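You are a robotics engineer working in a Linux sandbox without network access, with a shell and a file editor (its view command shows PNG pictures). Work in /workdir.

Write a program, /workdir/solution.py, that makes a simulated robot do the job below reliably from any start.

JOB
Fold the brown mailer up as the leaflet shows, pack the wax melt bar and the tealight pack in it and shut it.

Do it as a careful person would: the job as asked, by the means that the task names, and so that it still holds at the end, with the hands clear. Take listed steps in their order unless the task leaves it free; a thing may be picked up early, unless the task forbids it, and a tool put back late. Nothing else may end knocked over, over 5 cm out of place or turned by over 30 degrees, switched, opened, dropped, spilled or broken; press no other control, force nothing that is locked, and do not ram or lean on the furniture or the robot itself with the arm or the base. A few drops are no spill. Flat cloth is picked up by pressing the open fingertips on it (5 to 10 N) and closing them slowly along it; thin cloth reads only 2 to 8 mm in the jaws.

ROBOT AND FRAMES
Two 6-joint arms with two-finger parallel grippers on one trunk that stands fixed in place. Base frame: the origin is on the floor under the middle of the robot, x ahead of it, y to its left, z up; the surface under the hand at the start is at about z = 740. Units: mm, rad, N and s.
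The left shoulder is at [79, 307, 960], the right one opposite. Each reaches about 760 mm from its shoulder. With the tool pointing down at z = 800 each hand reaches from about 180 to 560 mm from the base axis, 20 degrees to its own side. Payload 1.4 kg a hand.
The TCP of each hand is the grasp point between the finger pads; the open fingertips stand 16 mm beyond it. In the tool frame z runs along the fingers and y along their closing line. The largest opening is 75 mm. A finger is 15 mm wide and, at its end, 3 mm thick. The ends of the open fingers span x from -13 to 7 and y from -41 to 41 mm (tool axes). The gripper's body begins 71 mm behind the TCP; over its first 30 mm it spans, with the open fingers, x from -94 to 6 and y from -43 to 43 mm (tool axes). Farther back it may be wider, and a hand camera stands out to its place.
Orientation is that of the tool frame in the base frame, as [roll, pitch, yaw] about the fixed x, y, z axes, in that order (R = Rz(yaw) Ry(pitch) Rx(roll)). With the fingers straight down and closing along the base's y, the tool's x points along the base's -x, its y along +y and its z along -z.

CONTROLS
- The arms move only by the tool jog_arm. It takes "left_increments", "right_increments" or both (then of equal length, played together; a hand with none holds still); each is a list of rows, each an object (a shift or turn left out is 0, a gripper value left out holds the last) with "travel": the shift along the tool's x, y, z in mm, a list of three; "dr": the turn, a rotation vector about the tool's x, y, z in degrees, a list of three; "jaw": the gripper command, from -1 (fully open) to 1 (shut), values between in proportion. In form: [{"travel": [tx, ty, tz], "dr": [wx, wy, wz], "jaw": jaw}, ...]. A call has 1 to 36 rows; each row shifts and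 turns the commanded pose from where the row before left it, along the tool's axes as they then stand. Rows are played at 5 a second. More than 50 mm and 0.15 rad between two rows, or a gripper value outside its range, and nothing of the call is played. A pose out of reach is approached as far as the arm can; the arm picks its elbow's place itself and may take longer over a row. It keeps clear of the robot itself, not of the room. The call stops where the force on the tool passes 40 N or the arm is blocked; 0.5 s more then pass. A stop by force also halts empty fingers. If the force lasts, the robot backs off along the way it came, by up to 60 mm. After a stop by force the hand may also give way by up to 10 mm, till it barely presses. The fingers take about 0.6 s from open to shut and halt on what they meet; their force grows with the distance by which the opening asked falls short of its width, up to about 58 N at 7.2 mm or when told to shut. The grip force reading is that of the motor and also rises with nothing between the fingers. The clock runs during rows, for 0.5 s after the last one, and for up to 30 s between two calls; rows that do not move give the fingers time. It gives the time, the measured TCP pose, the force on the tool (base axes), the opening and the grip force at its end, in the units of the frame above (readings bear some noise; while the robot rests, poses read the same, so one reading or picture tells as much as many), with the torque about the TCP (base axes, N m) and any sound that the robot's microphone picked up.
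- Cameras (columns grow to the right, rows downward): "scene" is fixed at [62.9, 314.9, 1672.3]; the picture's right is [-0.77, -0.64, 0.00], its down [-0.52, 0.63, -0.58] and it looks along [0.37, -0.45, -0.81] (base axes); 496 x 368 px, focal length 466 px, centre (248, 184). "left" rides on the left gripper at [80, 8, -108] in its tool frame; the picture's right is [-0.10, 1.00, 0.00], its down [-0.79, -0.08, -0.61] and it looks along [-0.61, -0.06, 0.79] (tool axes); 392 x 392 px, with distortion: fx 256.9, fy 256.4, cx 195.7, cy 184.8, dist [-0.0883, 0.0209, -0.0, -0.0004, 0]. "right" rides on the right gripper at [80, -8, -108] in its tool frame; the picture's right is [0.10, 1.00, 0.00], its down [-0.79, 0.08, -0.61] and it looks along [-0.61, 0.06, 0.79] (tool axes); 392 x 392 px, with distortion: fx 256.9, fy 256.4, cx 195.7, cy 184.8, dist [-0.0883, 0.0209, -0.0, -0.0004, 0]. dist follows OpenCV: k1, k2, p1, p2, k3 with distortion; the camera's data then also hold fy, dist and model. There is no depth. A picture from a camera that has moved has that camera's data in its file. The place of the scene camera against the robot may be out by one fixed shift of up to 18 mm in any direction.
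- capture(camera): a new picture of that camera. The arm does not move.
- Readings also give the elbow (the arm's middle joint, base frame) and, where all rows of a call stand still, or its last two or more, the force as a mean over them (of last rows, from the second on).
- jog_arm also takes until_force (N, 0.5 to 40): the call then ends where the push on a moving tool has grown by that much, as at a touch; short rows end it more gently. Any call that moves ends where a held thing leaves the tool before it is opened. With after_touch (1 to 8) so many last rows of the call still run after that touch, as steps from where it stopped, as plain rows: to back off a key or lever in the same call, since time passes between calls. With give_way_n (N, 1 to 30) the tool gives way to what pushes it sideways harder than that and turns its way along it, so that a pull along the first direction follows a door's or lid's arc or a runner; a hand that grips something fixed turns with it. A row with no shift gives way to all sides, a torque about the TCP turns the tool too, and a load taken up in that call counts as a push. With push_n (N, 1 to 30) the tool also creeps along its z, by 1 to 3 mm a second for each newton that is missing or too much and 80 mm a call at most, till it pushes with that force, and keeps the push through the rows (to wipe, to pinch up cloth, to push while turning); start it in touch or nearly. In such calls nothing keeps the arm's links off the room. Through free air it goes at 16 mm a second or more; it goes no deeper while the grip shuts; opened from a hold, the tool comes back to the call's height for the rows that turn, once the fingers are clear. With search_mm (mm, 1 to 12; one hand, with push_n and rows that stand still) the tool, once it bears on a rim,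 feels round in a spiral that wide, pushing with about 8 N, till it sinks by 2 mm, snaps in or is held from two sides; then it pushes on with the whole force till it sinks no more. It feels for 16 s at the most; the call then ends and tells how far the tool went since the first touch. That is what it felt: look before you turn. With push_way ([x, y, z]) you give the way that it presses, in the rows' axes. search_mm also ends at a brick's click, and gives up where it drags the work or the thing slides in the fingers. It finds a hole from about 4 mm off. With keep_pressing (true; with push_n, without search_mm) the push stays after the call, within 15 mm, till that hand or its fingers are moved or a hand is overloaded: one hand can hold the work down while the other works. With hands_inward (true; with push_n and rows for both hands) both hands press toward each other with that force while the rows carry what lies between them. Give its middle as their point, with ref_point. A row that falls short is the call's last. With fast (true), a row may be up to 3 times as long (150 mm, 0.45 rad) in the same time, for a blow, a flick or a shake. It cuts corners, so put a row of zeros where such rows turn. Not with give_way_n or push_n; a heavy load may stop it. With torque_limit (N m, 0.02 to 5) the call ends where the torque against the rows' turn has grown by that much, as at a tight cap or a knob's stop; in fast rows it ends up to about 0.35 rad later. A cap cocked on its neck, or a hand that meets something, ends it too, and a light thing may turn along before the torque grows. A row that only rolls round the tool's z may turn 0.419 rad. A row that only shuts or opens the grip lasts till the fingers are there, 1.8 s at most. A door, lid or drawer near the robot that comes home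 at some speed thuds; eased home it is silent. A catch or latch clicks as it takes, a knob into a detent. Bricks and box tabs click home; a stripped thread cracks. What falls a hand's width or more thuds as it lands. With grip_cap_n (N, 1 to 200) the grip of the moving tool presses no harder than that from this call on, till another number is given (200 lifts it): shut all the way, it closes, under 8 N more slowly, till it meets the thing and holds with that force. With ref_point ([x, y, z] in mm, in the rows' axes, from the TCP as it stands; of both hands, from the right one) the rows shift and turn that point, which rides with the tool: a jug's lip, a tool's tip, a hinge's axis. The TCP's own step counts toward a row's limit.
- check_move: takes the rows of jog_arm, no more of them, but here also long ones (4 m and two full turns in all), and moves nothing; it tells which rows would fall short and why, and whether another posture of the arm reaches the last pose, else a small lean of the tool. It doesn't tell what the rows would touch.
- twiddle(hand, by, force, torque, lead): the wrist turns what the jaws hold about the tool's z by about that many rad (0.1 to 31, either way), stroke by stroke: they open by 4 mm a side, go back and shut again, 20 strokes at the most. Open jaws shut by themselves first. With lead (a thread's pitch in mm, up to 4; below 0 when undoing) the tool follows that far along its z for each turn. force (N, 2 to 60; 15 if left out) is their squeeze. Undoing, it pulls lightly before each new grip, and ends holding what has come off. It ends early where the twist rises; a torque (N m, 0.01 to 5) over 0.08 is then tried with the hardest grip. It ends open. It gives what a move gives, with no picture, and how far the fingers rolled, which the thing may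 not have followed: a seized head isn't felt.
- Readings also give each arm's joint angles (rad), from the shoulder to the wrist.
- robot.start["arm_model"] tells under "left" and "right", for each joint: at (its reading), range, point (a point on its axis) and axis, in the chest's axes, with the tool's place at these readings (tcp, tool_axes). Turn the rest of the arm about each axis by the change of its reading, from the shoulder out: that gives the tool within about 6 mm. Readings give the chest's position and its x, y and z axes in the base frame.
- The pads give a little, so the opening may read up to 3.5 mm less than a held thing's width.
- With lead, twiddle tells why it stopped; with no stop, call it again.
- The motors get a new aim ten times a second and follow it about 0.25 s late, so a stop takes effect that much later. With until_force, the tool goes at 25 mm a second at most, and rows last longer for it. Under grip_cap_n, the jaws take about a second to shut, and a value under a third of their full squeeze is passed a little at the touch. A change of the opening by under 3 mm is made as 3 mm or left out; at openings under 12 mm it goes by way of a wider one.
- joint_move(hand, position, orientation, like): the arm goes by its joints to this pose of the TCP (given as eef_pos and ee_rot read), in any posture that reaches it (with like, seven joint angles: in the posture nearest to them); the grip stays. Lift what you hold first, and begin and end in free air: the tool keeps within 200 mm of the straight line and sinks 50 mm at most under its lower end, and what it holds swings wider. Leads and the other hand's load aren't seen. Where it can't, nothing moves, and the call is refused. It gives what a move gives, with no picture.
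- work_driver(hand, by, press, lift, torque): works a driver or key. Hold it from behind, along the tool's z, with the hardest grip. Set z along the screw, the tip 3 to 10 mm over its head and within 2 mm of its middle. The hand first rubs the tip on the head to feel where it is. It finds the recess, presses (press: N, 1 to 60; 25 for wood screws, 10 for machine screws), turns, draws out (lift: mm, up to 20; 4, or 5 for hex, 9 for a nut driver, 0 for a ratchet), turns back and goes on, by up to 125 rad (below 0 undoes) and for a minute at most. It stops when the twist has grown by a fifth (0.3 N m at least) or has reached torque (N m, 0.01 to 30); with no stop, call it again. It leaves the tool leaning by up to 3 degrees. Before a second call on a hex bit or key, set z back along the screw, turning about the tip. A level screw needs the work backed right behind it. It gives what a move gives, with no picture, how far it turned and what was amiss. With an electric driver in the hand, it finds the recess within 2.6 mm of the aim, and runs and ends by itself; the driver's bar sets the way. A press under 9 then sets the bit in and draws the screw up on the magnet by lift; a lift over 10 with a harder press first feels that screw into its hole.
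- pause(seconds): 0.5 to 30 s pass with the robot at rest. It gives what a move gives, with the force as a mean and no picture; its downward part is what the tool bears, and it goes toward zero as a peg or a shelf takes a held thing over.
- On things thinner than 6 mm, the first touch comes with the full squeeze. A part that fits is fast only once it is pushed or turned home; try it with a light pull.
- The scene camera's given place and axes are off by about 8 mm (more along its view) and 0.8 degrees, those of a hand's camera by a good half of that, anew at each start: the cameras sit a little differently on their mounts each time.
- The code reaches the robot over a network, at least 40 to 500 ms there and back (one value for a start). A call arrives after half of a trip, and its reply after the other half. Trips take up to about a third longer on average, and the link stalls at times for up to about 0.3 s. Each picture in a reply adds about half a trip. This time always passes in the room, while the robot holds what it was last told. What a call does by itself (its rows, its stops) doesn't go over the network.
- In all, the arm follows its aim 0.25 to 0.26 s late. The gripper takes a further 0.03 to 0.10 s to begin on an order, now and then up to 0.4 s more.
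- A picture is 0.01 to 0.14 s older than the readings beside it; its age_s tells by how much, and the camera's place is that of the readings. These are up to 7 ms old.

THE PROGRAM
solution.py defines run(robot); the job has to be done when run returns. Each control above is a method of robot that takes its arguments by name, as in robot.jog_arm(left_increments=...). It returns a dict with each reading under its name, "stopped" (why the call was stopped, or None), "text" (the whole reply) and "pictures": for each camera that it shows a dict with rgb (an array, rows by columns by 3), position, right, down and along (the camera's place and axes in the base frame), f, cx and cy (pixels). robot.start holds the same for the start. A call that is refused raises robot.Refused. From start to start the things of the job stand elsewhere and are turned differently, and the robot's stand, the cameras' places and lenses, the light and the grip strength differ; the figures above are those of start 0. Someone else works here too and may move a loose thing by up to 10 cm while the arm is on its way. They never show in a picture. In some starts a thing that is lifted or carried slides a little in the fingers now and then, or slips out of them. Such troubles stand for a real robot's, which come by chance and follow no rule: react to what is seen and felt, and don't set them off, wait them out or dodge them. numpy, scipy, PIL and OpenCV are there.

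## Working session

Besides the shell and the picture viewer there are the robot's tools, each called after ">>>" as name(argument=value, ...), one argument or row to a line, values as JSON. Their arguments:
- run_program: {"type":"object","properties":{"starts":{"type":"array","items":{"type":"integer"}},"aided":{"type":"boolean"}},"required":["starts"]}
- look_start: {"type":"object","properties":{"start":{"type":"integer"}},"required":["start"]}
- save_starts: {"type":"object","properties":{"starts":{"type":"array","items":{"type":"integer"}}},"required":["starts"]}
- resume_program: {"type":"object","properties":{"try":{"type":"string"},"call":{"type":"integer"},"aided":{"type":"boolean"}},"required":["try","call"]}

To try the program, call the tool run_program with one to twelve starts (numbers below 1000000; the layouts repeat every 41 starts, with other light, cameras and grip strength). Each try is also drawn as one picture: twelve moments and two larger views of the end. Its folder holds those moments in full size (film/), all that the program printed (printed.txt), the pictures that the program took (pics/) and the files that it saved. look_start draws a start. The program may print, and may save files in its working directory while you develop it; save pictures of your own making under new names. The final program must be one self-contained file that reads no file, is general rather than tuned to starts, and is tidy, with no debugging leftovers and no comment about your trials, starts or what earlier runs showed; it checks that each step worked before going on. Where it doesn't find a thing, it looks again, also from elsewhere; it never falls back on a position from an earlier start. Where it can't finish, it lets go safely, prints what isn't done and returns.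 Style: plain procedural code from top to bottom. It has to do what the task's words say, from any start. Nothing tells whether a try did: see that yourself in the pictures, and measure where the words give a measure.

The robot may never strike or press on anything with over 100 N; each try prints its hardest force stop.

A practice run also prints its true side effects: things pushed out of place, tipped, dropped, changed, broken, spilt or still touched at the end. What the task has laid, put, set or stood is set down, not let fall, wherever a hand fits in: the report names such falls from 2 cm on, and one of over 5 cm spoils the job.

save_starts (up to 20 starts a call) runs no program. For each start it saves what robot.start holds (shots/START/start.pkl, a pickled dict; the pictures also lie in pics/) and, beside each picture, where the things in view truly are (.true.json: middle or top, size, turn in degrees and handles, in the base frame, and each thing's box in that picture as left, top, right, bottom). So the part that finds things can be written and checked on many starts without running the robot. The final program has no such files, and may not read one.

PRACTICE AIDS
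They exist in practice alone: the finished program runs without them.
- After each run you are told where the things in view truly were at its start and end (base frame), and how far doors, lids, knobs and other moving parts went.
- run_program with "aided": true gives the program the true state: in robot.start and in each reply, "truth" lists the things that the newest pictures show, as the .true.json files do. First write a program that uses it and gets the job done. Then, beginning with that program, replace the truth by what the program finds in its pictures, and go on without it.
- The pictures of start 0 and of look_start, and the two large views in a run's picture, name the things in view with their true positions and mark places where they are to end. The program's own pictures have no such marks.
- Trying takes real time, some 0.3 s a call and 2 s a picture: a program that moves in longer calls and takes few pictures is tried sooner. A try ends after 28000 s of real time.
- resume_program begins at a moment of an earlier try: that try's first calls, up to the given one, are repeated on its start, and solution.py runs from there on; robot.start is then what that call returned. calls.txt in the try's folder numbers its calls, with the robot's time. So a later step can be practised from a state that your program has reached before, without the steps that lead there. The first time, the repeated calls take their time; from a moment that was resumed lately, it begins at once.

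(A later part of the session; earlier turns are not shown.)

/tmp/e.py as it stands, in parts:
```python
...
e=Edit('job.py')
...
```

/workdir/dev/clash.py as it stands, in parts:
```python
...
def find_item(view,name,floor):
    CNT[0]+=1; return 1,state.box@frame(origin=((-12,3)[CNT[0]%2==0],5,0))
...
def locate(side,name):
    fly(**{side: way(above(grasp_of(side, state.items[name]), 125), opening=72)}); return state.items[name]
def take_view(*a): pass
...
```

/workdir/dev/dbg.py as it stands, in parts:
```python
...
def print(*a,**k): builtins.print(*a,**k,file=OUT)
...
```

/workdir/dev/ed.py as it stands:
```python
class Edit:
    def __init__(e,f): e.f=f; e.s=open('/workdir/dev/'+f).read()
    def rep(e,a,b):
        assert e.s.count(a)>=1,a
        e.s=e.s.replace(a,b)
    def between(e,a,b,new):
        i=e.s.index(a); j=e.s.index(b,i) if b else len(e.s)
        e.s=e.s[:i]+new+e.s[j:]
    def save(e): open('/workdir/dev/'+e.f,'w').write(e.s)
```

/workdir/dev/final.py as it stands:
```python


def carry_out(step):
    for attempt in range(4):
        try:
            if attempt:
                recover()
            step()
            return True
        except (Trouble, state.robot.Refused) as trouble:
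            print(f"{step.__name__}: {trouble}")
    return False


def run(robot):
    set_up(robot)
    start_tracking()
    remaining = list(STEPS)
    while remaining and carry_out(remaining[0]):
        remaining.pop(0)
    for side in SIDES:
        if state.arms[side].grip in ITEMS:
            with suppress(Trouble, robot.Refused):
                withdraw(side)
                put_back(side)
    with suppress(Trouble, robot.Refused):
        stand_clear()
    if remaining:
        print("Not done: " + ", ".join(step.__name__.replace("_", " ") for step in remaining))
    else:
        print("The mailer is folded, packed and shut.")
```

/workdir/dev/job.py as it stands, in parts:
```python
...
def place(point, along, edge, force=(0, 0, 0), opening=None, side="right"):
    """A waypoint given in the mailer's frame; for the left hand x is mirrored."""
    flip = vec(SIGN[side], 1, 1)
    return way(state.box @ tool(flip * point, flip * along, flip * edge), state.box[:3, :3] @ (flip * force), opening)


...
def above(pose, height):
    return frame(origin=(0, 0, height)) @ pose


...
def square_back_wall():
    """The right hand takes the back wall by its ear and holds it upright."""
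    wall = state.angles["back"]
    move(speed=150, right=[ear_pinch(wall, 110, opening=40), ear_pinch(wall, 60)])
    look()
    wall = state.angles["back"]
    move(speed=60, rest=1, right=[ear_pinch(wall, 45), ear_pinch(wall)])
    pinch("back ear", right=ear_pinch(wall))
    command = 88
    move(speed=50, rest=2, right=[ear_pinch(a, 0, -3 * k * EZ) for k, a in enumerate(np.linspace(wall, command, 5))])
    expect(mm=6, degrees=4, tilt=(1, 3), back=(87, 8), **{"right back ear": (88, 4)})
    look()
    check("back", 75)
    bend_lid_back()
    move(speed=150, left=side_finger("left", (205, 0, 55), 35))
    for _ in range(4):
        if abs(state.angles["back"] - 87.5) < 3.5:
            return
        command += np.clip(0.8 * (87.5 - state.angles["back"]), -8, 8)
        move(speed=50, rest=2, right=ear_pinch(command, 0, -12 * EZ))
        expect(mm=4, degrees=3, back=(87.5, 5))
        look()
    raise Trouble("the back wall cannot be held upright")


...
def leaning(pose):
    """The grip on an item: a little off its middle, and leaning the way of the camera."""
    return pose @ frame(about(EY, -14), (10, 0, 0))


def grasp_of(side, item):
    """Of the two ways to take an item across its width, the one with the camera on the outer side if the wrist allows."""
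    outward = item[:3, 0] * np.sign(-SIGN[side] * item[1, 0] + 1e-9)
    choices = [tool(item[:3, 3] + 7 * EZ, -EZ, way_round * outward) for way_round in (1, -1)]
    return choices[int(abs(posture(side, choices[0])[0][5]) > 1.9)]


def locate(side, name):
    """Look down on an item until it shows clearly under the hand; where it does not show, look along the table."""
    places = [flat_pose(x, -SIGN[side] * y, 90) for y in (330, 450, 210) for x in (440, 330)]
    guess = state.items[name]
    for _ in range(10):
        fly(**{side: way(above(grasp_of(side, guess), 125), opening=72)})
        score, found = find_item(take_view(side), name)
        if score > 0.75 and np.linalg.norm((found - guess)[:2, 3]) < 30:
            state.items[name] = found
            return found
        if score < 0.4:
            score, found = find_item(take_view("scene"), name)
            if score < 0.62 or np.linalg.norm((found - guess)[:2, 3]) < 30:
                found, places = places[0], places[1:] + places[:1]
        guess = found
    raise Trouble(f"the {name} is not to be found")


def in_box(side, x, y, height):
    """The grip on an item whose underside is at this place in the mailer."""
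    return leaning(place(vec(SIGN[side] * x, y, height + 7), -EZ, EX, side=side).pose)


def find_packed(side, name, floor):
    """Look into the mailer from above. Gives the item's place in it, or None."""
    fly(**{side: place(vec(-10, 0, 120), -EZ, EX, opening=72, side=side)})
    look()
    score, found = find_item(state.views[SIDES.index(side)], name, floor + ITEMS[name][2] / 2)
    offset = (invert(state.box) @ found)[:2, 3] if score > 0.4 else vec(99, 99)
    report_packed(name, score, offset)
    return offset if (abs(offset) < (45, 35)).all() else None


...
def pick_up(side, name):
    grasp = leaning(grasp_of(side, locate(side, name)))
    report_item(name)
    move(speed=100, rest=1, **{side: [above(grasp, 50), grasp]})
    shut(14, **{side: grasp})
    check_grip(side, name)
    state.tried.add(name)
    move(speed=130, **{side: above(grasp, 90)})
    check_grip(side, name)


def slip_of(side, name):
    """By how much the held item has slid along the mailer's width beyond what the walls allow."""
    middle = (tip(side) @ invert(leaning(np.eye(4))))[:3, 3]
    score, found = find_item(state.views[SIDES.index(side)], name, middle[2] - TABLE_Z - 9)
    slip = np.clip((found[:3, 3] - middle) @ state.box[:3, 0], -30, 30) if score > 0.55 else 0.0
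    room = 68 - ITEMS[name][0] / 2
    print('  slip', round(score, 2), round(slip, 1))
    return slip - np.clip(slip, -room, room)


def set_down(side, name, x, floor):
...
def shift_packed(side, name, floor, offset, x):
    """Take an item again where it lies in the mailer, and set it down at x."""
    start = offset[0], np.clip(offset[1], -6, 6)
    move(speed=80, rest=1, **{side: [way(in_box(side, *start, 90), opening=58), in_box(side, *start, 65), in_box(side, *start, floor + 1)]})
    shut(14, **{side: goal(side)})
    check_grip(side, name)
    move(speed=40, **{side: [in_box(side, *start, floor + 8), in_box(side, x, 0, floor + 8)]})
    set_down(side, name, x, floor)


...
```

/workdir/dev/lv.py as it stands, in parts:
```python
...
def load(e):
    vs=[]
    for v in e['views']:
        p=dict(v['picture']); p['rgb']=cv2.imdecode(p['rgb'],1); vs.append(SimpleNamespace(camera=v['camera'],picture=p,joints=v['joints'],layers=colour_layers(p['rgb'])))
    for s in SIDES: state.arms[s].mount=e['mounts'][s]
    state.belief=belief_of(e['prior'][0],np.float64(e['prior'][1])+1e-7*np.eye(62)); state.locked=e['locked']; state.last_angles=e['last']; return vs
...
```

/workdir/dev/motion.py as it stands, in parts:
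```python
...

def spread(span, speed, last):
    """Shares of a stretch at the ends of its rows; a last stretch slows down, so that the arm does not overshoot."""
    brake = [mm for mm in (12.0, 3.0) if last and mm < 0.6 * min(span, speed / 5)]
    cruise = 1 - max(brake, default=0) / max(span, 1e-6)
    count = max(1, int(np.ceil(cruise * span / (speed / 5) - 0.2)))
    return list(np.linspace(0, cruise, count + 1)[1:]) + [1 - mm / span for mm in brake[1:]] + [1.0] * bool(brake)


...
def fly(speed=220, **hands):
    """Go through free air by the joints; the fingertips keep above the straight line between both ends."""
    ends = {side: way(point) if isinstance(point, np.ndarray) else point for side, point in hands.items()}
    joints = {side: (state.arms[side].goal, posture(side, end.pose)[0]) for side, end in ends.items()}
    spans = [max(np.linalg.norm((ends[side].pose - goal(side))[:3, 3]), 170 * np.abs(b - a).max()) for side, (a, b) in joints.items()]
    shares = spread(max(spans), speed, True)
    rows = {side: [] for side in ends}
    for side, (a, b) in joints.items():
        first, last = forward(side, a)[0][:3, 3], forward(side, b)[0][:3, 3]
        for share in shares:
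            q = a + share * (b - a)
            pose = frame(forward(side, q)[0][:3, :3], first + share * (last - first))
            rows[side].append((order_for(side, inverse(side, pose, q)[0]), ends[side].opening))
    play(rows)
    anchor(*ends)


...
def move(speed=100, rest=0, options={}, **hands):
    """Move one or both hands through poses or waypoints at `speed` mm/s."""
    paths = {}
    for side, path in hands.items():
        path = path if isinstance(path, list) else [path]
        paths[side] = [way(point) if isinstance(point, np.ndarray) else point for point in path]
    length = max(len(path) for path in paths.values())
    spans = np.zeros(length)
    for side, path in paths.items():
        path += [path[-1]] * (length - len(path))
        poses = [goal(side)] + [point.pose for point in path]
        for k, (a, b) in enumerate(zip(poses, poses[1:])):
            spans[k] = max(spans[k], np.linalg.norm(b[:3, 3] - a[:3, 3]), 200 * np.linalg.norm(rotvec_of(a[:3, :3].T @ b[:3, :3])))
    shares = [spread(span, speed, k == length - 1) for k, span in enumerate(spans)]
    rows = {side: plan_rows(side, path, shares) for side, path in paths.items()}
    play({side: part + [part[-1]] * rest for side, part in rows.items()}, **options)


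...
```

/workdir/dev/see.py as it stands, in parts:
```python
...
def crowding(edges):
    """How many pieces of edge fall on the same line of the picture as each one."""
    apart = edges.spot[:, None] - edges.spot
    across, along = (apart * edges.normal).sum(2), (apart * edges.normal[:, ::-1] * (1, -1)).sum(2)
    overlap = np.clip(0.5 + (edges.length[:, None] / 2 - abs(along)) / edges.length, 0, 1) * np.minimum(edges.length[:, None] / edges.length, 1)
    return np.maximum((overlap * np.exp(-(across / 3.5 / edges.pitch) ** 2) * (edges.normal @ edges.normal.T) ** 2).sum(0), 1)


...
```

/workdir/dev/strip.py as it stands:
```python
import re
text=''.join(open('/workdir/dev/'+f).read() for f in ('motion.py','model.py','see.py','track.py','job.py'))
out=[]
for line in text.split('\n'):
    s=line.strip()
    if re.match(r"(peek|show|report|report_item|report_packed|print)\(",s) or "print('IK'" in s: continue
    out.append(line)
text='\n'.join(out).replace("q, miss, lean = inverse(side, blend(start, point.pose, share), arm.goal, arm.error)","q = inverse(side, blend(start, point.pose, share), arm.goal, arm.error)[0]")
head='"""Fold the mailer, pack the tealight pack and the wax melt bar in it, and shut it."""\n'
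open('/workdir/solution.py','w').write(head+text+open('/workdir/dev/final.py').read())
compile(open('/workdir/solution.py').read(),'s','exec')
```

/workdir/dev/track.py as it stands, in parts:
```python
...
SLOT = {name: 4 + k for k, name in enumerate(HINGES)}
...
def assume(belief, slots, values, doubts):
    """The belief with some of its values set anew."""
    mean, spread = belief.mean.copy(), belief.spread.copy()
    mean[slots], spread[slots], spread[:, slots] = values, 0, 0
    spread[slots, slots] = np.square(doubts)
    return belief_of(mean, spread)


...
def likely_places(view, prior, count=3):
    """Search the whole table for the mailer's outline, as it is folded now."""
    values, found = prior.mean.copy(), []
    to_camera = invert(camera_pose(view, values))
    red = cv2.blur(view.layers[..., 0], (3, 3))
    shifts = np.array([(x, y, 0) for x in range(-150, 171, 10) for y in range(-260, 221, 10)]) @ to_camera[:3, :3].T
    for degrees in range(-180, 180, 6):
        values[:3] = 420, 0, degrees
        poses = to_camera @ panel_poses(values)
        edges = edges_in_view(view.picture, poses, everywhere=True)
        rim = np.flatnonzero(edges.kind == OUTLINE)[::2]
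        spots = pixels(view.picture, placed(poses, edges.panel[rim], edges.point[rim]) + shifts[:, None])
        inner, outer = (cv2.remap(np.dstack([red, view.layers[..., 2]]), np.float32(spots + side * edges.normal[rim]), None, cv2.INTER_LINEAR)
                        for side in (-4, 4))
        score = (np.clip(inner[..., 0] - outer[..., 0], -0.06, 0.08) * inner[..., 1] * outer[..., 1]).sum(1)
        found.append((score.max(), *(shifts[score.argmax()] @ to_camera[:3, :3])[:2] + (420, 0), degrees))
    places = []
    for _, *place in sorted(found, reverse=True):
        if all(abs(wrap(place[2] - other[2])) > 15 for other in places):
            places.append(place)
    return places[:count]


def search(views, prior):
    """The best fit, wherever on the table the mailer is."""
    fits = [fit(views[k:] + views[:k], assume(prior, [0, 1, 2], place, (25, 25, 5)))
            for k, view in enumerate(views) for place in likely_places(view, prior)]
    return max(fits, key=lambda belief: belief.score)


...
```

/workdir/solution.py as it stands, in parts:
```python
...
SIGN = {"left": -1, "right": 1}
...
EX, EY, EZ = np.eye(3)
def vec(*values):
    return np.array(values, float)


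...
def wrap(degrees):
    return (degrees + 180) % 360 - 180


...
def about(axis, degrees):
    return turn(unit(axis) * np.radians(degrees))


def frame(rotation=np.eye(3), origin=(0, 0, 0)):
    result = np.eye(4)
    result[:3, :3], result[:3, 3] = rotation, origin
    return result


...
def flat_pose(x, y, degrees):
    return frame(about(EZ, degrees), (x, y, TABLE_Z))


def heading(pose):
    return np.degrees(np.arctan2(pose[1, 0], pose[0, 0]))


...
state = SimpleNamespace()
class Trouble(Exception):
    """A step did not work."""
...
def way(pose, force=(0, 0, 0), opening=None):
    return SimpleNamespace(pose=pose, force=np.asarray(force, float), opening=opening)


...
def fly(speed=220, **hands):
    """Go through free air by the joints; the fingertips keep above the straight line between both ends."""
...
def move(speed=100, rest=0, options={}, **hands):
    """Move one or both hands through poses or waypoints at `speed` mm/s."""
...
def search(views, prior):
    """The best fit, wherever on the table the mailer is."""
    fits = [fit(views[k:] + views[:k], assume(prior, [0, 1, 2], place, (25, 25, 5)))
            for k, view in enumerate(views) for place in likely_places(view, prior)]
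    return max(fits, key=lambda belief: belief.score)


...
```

```bash
cd /workdir/dev; python3 - <<'EOF'
t=open('/workdir/runs/104_start33/dev.txt').read()
print('\n'.join(l[:150] for l in t[t.find('pack_wax'):t.find('\nfold_wings')].splitlines()))
EOF
cat > t15.py <<'EOF'
exec(open('/workdir/dev/lv.py').read().split("if __name__")[0])
for d in sorted(glob.glob('/workdir/runs/10[234]_*')):
    L,arms=pickle.load(open(d+'/log.pkl','rb'))
    W=[e for e in L if e['step']=='fold_wings']; S=[e for e in L if e['step']=='shut_lid']
    k=SLOT['right lid wing']
    print(d.split('/')[-1],'true %.1f'%W[-1]['seen']['right lid wing']['now'],'est',[round(e['mean'][k]) for e in W[-2:]+S[:2]],[l.strip() for l in open(d+'/dev.txt') if 'clamped' in l][0].split(']')[1])
EOF
python3 t15.py
```

```text
pack_wax 613 c265
  item [408. 384.] 87 d [ 1. 12.] 0
  L30 c279 q0.50 [400 3 y-89]  | d[1 6 0]
  slip 0.6 19.8
down l goal [-11.8   0.    9. ] err [-0.5 -0.8  1.7] felt [ 1.1  1.  -5.9] [400 3 y-89] 
  L31 c286 q0.63 [400 3 y-89] 
  packed 0.94 [-1.5  0.3] true [0. 0.]
pack_tealights 662 c287
  item [ 396. -298.] 66 d [5. 9.] 2
  L32 c297 q0.47 [400 3 y-89]  | d[1 6 -0]
  slip 0.75 30.0
down r goal [-12.   0.  27.] err [0.4 1.6 3.2] felt [-0.5  0.1 -5.2] [400 3 y-89] 
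  L33 c304 q0.55 [400 3 y-89]  | d[1 7 -0]
  packed 0.62 [22.1  0.7] true [46.   0.2]
down r goal [14.  0. 27.] err [0.4 1.1 1.3] felt [-0.6  0.4 -5.6] [400 3 y-89] 
  L34 c314 q0.53 [400 3 y-89]  | d[1 7 -0]
  packed 0.75 [22.1  4.3] true [28.   2.5]
down r goal [14.  0. 27.] err [1.2 0.4 1. ] felt [-0.3 -0.  -4. ] [400 3 y-89] 
  L35 c324 q0.57 [400 3 y-89]  | d[1 7 -0]
  packed 0.85 [9.8 3. ] true [12.1  3.8]
down r goal [14.  0. 27.] err [-2.2 -0.7  1.2] felt [-0.3  0.  -4.4] [400 3 y-89] 
  L36 c334 q0.57 [400 3 y-89]  | d[1 7 0]
  packed 0.91 [ 5.7 -0.8] true [4.  0.9]
102_start1 true 97.5 est [96, 97, 97, 97]  rlw=163
102_start10 true 97.1 est [92, 91, 91, 92]  rlw=162
102_start11 true 95.3 est [94, 94, 96, 96]  rlw=158
102_start13 true 89.3 est [93, 93, 94, 94]  llw=102 rlw=150
102_start2 true 94.9 est [98, 99, 99, 99]  back=90 rlw=158
102_start26 true 95.7 est [98, 101, 101, 101]  rlw=160
102_start4 true 96.2 est [95, 97, 97, 97]  rlw=161
102_start41 true 95.7 est [96, 95, 96, 96]  rlw=155
102_start6 true 94.6 est [95, 96, 97, 97]  rlw=156
102_start7 true 96.5 est [95, 94, 96, 97]  rlw=162
102_start8 true 98.0 est [94, 95, 96, 97]  flap=59 rlw=163
102_start9 true 91.9 est [96, 96, 95, 95]  rlw=159
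103_start13 true 96.4 est [95, 93, 94, 95]  rlw=158
103_start14 true 96.6 est [94, 96, 97, 97]  rlw=161
103_start16 true 96.4 est [96, 98, 97, 97]  rlw=162
103_start17 true 95.9 est [95, 95, 95, 96]  flap=54 lid=-39 rlw=165
103_start18 true 97.1 est [97, 100, 100, 100]  rlw=163
103_start19 true 98.3 est [93, 94, 94, 95]  rlw=164
103_start21 true 96.5 est [96, 97, 97, 97]  rlw=161
103_start23 true 96.6 est [99, 101, 101, 101]  rlw=161
103_start24 true 96.8 est [95, 97, 97, 98]  rlw=163
103_start25 true 96.4 est [95, 100, 98, 99]  rlw=160
103_start29 true 97.0 est [98, 97, 97, 97]  rlw=164
103_start41 true 96.8 est [96, 97, 98, 99]  rlw=160
104_start12 true 96.8 est [93, 94, 96, 97]  rlw=160
104_start18 true 97.8 est [97, 98, 100, 101]  rlw=164
104_start20 true 97.7 est [96, 100, 100, 101]  rlw=163
104_start22 true 91.5 est [95, 97, 97, 97]  rlw=153
104_start3 true 93.3 est [93, 94, 96, 96]  rlw=160
104_start31 true 97.4 est [95, 98, 100, 100]  rlw=162
104_start33 true 97.9 est [96, 94, 95, 95]  rlw=165
104_start36 true 97.6 est [95, 98, 99, 99]  rlw=163
104_start37 true 97.1 est [95, 95, 96, 96]  rlw=163
104_start38 true 98.1 est [96, 97, 99, 99]  rlw=164
104_start39 true 94.7 est [94, 93, 94, 94]  back=90 flap=57 rlw=163
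104_start5 true 98.3 est [94, 94, 94, 94]  rlw=163
```

```bash
cd /workdir/dev; python3 lv.py 104_start33 30 32 33 34
```

```text
(no output)
```

View /workdir/v/m.png

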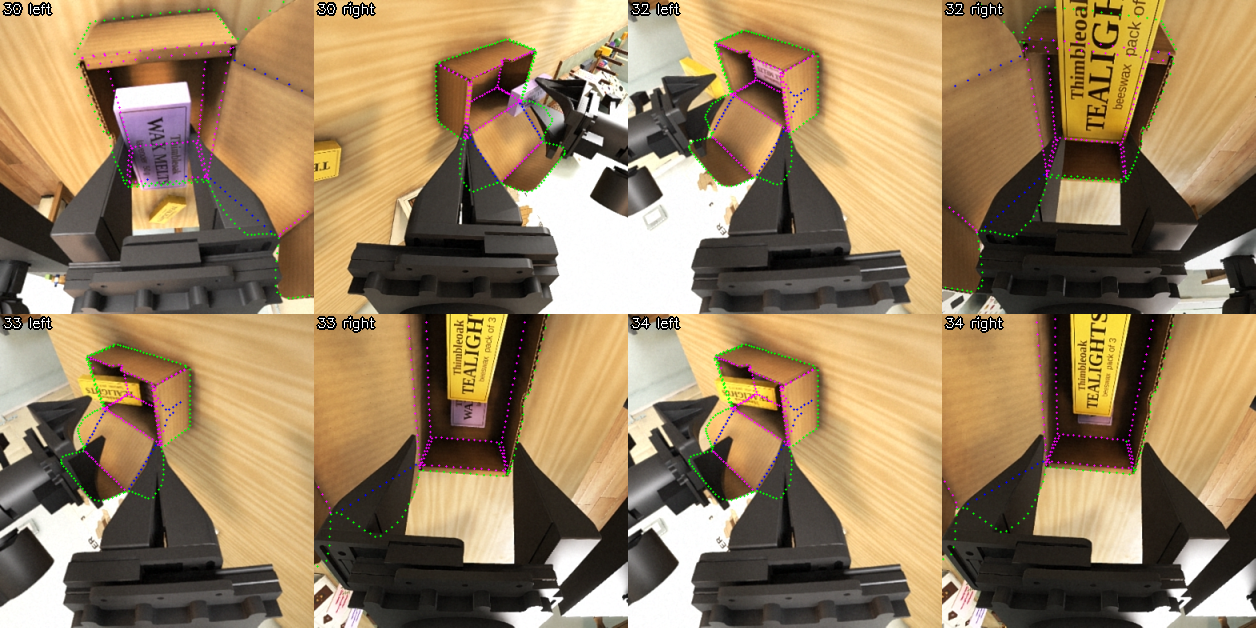

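```bash
cd /workdir/dev; cp job.py job_104.py; cat > /tmp/e.py <<'EOF'
import sys; sys.path.insert(0,'/workdir/dev')
from ed import Edit
e=Edit('job.py')
e.between('def locate(side, name):','def in_box(','''def locate(side, name):
    """Look down on an item until it shows clearly under the hand, else look along the table. Gives the grasp for it."""
    places = [flat_pose(x, -SIGN[side] * y, 90) for y in (330, 450, 210) for x in (440, 330)]
    guess = state.items[name]
    for _ in range(10):
        grasp = grasp_of(side, guess)
        fly(**{side: way(above(grasp, 125), opening=72)})
        score, found = find_item(take_view(side), name)
        if score > 0.75:
            swing = wrap(2 * (heading(found) - heading(guess))) / 2
            if np.linalg.norm((found - guess)[:2, 3]) < 30 and abs(swing) < 12:
                state.items[name] = found
                return frame(about(EZ, swing) @ grasp[:3, :3], found[:3, 3] + 7 * EZ)
        elif score < 0.4:
            score, found = find_item(take_view("scene"), name)
            if score < 0.62 or np.linalg.norm((found - guess)[:2, 3]) < 30:
                found, places = places[0], places[1:] + places[:1]
        guess = found
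    raise Trouble(f"the {name} is not to be found")


''')
e.rep('[0][5]) > 1.9)]','[0][5]) > 1.8)]')
e.rep('grasp = leaning(grasp_of(side, locate(side, name)))','grasp = leaning(locate(side, name))')
e.rep('place(vec(-10, 0, 120), -EZ, EX, opening=72, side=side)','place(vec(15, 0, 120), -EZ, EX, opening=72, side=side)')
e.rep('state.box[:3, 0], -30, 30) if score','state.box[:3, 0], -45, 45) if score')
e.rep('''    for _ in range(4):
        offset = find_packed''','''    for _ in range(6):
        offset = find_packed''')
e.rep('(abs(offset) < (45, 35)).all()','(abs(offset) < (60, 35)).all()')
e.rep('start = offset[0], np.clip(offset[1], -6, 6)','start = np.clip(offset, (-35, -6), (35, 6))')
e.rep('''    move(speed=40, **{side: [in_box(side, *start, floor + 8), in_box(side, x, 0, floor + 8)]})
    set_down(side, name, x, floor)''','''    x += start[0] - offset[0]
    move(speed=40, **{side: [in_box(side, *start, floor + 8), in_box(side, x, 0, floor + 8)]})
    set_down(side, name, x, floor)''')
e.save()
EOF
python3 /tmp/e.py; sed -i 's/return state.items\[name\]$/return grasp_of(side,state.items[name])/' clash.py; python3 clash.py 0 pack; python3 strip.py; wc -l ../solution.py; python3 - <<'EOF'
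import ast,re,builtins
src=open('/workdir/solution.py').read(); tree=ast.parse(src)
names=[n.id for n in ast.walk(tree) if isinstance(n,ast.Name) and isinstance(n.ctx,ast.Load)]
top=set()
for n in tree.body:
    if isinstance(n,(ast.FunctionDef,ast.ClassDef)): top.add(n.name)
    elif isinstance(n,ast.Assign):
        for t in n.targets: top|={x.id for x in ast.walk(t) if isinstance(x,ast.Name)}
    elif isinstance(n,(ast.Import,ast.ImportFrom)): top|={a.asname or a.name for a in n.names}
print('unused top',sorted(t for t in top if t not in names))
for f in [n for n in tree.body if isinstance(n,ast.FunctionDef)]:
    stored={x.id for x in ast.walk(f) if isinstance(x,ast.Name) and isinstance(x.ctx,ast.Store)}|{a.arg for x in ast.walk(f) if isinstance(x,ast.arguments) for a in x.args+x.kwonlyargs+[y for y in (x.vararg,x.kwarg) if y]}|{x.name for x in ast.walk(f) if isinstance(x,ast.FunctionDef) and x is not f}|{x.name for x in ast.walk(f) if isinstance(x,ast.ExceptHandler) and x.name}
    loaded={x.id for x in ast.walk(f) if isinstance(x,ast.Name) and isinstance(x.ctx,ast.Load)}
    u=stored-loaded-{'_'}; und=loaded-stored-top-set(dir(builtins)); sh=stored&top
    if u or und or sh: print(f.name,'unused',u,'undefined',und,'shadows',sh)
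print('long lines',[(i+1,len(l)) for i,l in enumerate(src.splitlines()) if len(l)>140])
print([l for l in src.splitlines() if re.search(r'print|peek|report|truth|open\(',l)])
EOF
```

```text
pack_wax
   [732, 720, 701, 688]  l:finger-back 10@1/3
   [732, 720, 701, 690]  l:finger-lid 12@1/6
   [732, 727, 707]  l:finger-back 5@10/11
   [732, 727, 712, 688]  l:finger-back 10@1/3
   [732, 727, 712, 690]  l:finger-lid 12@1/6
pack_tealights
   [736, 720, 701, 688]  r:finger-back 12@1/3
   [736, 727, 707]  r:finger-back 6@9/10
   [736, 727, 712, 688]  r:finger-back 12@1/3
1834 ../solution.py
unused top []
edges_in_view unused set() undefined set() shadows {'run'}
align unused set() undefined set() shadows {'spread'}
belief_of unused set() undefined set() shadows {'spread'}
finger_edges unused set() undefined set() shadows {'run'}
start_tracking unused set() undefined set() shadows {'spread'}
assume unused set() undefined set() shadows {'spread'}
likely_places unused set() undefined set() shadows {'place'}
search unused set() undefined set() shadows {'place'}
widened unused set() undefined set() shadows {'spread'}
long lines [(477, 144), (537, 142), (689, 142), (713, 149), (987, 144), (1312, 159), (1314, 144), (1562, 146), (1569, 145), (1590, 160), (1694, 148)]
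['            print(f"{step.__name__}: {trouble}")', '        print("Not done: " + ", ".join(step.__name__.replace("_", " ") for step in remaining))', '        print("The mailer is folded, packed and shut.")']
```

```bash
cd /workdir/dev; cat > /tmp/e.py <<'EOF'
import sys,re; sys.path.insert(0,'/workdir/dev')
from ed import Edit
e=Edit('motion.py')
e.rep('def spread(span','def row_shares(span'); e.rep('shares = spread(max','shares = row_shares(max'); e.rep('shares = [spread(span','shares = [row_shares(span')
e.save()
e=Edit('see.py')
e.s=re.sub(r'\brun\b','line_way',e.s).replace('line_way','course')
e.rep('''    return np.maximum((overlap * np.exp''','''    return np.maximum((overlap * np.exp''')
e.save()
e=Edit('track.py')
e.between('''    places = []
    for _, *place''','def search(','''    places = []
    for _, *spot in sorted(found, reverse=True):
        if all(abs(wrap(spot[2] - other[2])) > 15 for other in places):
            places.append(spot)
    return places[:count]


''')
e.rep('assume(prior, [0, 1, 2], place, (25, 25, 5))','assume(prior, [0, 1, 2], spot, (25, 25, 5))'); e.rep('for place in likely_places','for spot in likely_places')
e.save()
EOF
python3 /tmp/e.py; python3 strip.py; awk 'length>132 {print FILENAME": "FNR": "$0}' motion.py model.py see.py track.py job.py final.py
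```

```text
motion.py: 233:     spans = [max(np.linalg.norm((ends[side].pose - goal(side))[:3, 3]), 170 * np.abs(b - a).max()) for side, (a, b) in joints.items()]
motion.py: 253:                 state.reply = state.robot.joint_move(hand=side, position=pose[:3, 3].tolist(), like=state.reply[side + "_joint angles"],
motion.py: 263:         parts = 1 + int(max(max(np.linalg.norm(step[:3, 3]) / ROW_MM, np.linalg.norm(rotvec_of(step[:3, :3])) / ROW_RAD) for step in steps))
see.py: 50:     return np.einsum("nij,n...j->n...i", poses[panels, :3, :3], points) + poses[panels, :3, 3].reshape(-1, *[1] * (points.ndim - 2), 3)
see.py: 96:                            spot=pixels(picture, middle + lift * face), kind=np.where(outline, OUTLINE, np.where(flat, CREASE, CORNER)),
see.py: 104:     overlap = np.clip(0.5 + (edges.length[:, None] / 2 - abs(along)) / edges.length, 0, 1) * np.minimum(edges.length[:, None] / edges.length, 1)
see.py: 111:     along = np.linspace(-1, 1, 7)[:, None] * (edges.normal[:, ::-1] * (1, -1) * np.clip(edges.length / 2, 4, 9)[:, None])[:, None, None]
see.py: 164:         slopes = np.array([(shifts(now + step * axis) - rest) / step for step, axis in zip(steps, np.eye(len(now))[moving])]).T @ root[moving]
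see.py: 188:     outline = np.array([(-25, 37.5, -20), (-5, 37.5, 0), (5.5, 37.5, 0), (5.5, 39.3, 0), (7, 40.5, -10), (7, 42.3, -20), (7, 44.3, -30)])
track.py: 109:         inner, outer = (cv2.remap(np.dstack([red, view.layers[..., 2]]), np.float32(spots + side * edges.normal[rim]), None, cv2.INTER_LINEAR)
track.py: 128:     """Fit the pictures from what is expected; a panel that was to move far, or is not where it should be, is tried elsewhere too."""
track.py: 133:         if name not in state.locked and best.seen[number] > 3 and best.matched[number] < 0.1 * best.seen[number] < quality(best) * best.seen[number]:
track.py: 158:     """Find the mailer and the hands' errors anew, trying `others` as angles too; where the mailer is not as expected, look farther."""
job.py: 108:         spots = np.array([(x, y, 3) for x in range(-195, 196, 10) for y in range(-85, 251, 10) if abs(x) <= 55 or abs(y) <= 25], float)
job.py: 174:     move(speed=160, right=place(vec(0, -40, 100), -slope(56, FRONT), -EX, opening=0), left=place(vec(0, 255, 130), -slope(82), -EX, opening=60))
job.py: 255:         move(speed=100, right=[place(vec(0, -135, 20), -slope(42, FRONT), -EX, opening=0), place(vec(0, -100, 8), -slope(42, FRONT), -EX)])
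job.py: 402:     expect(mm=6, degrees=4, front=(None, 5), back=(None, 4), **{side + " outer": (50, 15), side + " top": (2, 4), side + " inner": (2, 4)})
job.py: 438:     point = vec(77 + radius * cosd(wing), 50 + 0.3 * (radius - 30), radius * sind(wing)) + gap / 2 * vec(-sind(swing), 0, cosd(swing))
job.py: 504:     move(speed=80, **{side: [side_finger(side, (108, 0, 70), 35, gap=20), side_finger(side, (112, 0, 100), 35, gap=60), straddle(side, (60, 106), (102, 44))]})
job.py: 506:     move(speed=40, **{side: [straddle(side, (38, 42), (93, 28), 2), straddle(side, (50, 22), (92, 17), 2), straddle(side, (58, 14), (91, 13))]})
job.py: 707:     move(speed=80, rest=1, **{side: [way(in_box(side, *start, 90), opening=58), in_box(side, *start, 65), in_box(side, *start, floor + 1)]})
job.py: 761:     for left, right in (((45,) * 6, (45, 60, 75, 90, 102, 112)), ((45, 50, 60, 75, 90, 102, 112), (98, 84, 70, 58, 52, 52, 52)), ((100,), (58,))):
job.py: 768:          **{side: [wing_pinch(side, 58, gap=30)] * 3 + [wing_pinch(side, 56, 85, 30), wing_pinch(side, 30, 90, 50), wing_corner(side, 140, 29)]})
job.py: 790:     move(speed=30, options=dict(grip_cap_n=200), **{side: [wing_corner(side, 52, 15, 20)] * 3 + [wing_corner(side, 64, 18, 24), wing_corner(side, 82, 22, 32)]})
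job.py: 851:     return fingers_across(front + height * EZ, on_lid(lid, LID - behind, 1.5) + height * EZ, push * unit(on_lid(0, 0) - front) - down * EZ)
job.py: 875:              right=[over_ridge(lid + (42 - lid) * np.sqrt(share), flap + (115 - flap) * share, 0, push * share) for share in shares])
job.py: 897:     move(speed=40, left=goal("left"), rest=2, right=[over_ridge(75, 104, 0, 0, down + 1, 25), over_lid(80, 56, force=6), over_lid(83, 58, force=9)])
```

```bash
cd /workdir/dev; ls; awk 'length>132 {print FILENAME": "FNR": "length}' motion.py model.py see.py track.py job.py final.py; wc -l ../solution.py
```

```text
B
X
b.sh
clash.py
dbg.py
dry.py
e1.py
ed.py
exp.py
fin.py
final.py
from.py
it.py
it2.py
it3.py
items.py
job.py
job_087.py
job_101.py
job_102.py
job_103.py
job_104.py
kin.py
last.sh
lib0.py
loop.py
lv.py
main.py
mk.py
model.py
mont.py
motion.py
off.py
old
plot.py
pv.py
replay.py
see.py
see_102.py
sm.py
steps.py
strip.py
t1.py
t10.py
t11.py
t12.py
t13.py
t14.py
t15.py
t2.py
t3.py
t4.py
t5.py
t6.py
t7.py
t8.py
t9.py
track.py
track_101.py
truth.py
upto.py
v1.py
v2.py
vis0.py
motion.py: 233: 134
motion.py: 253: 136
motion.py: 263: 140
see.py: 50: 135
see.py: 96: 135
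see.py: 104: 144
see.py: 111: 136
see.py: 164: 142
see.py: 188: 137
track.py: 109: 142
track.py: 128: 133
track.py: 133: 149
track.py: 158: 135
job.py: 108: 135
job.py: 174: 144
job.py: 255: 139
job.py: 402: 139
job.py: 438: 134
job.py: 504: 159
job.py: 506: 144
job.py: 707: 140
job.py: 761: 146
job.py: 768: 145
job.py: 790: 160
job.py: 851: 139
job.py: 875: 133
job.py: 897: 148
1834 ../solution.py
```

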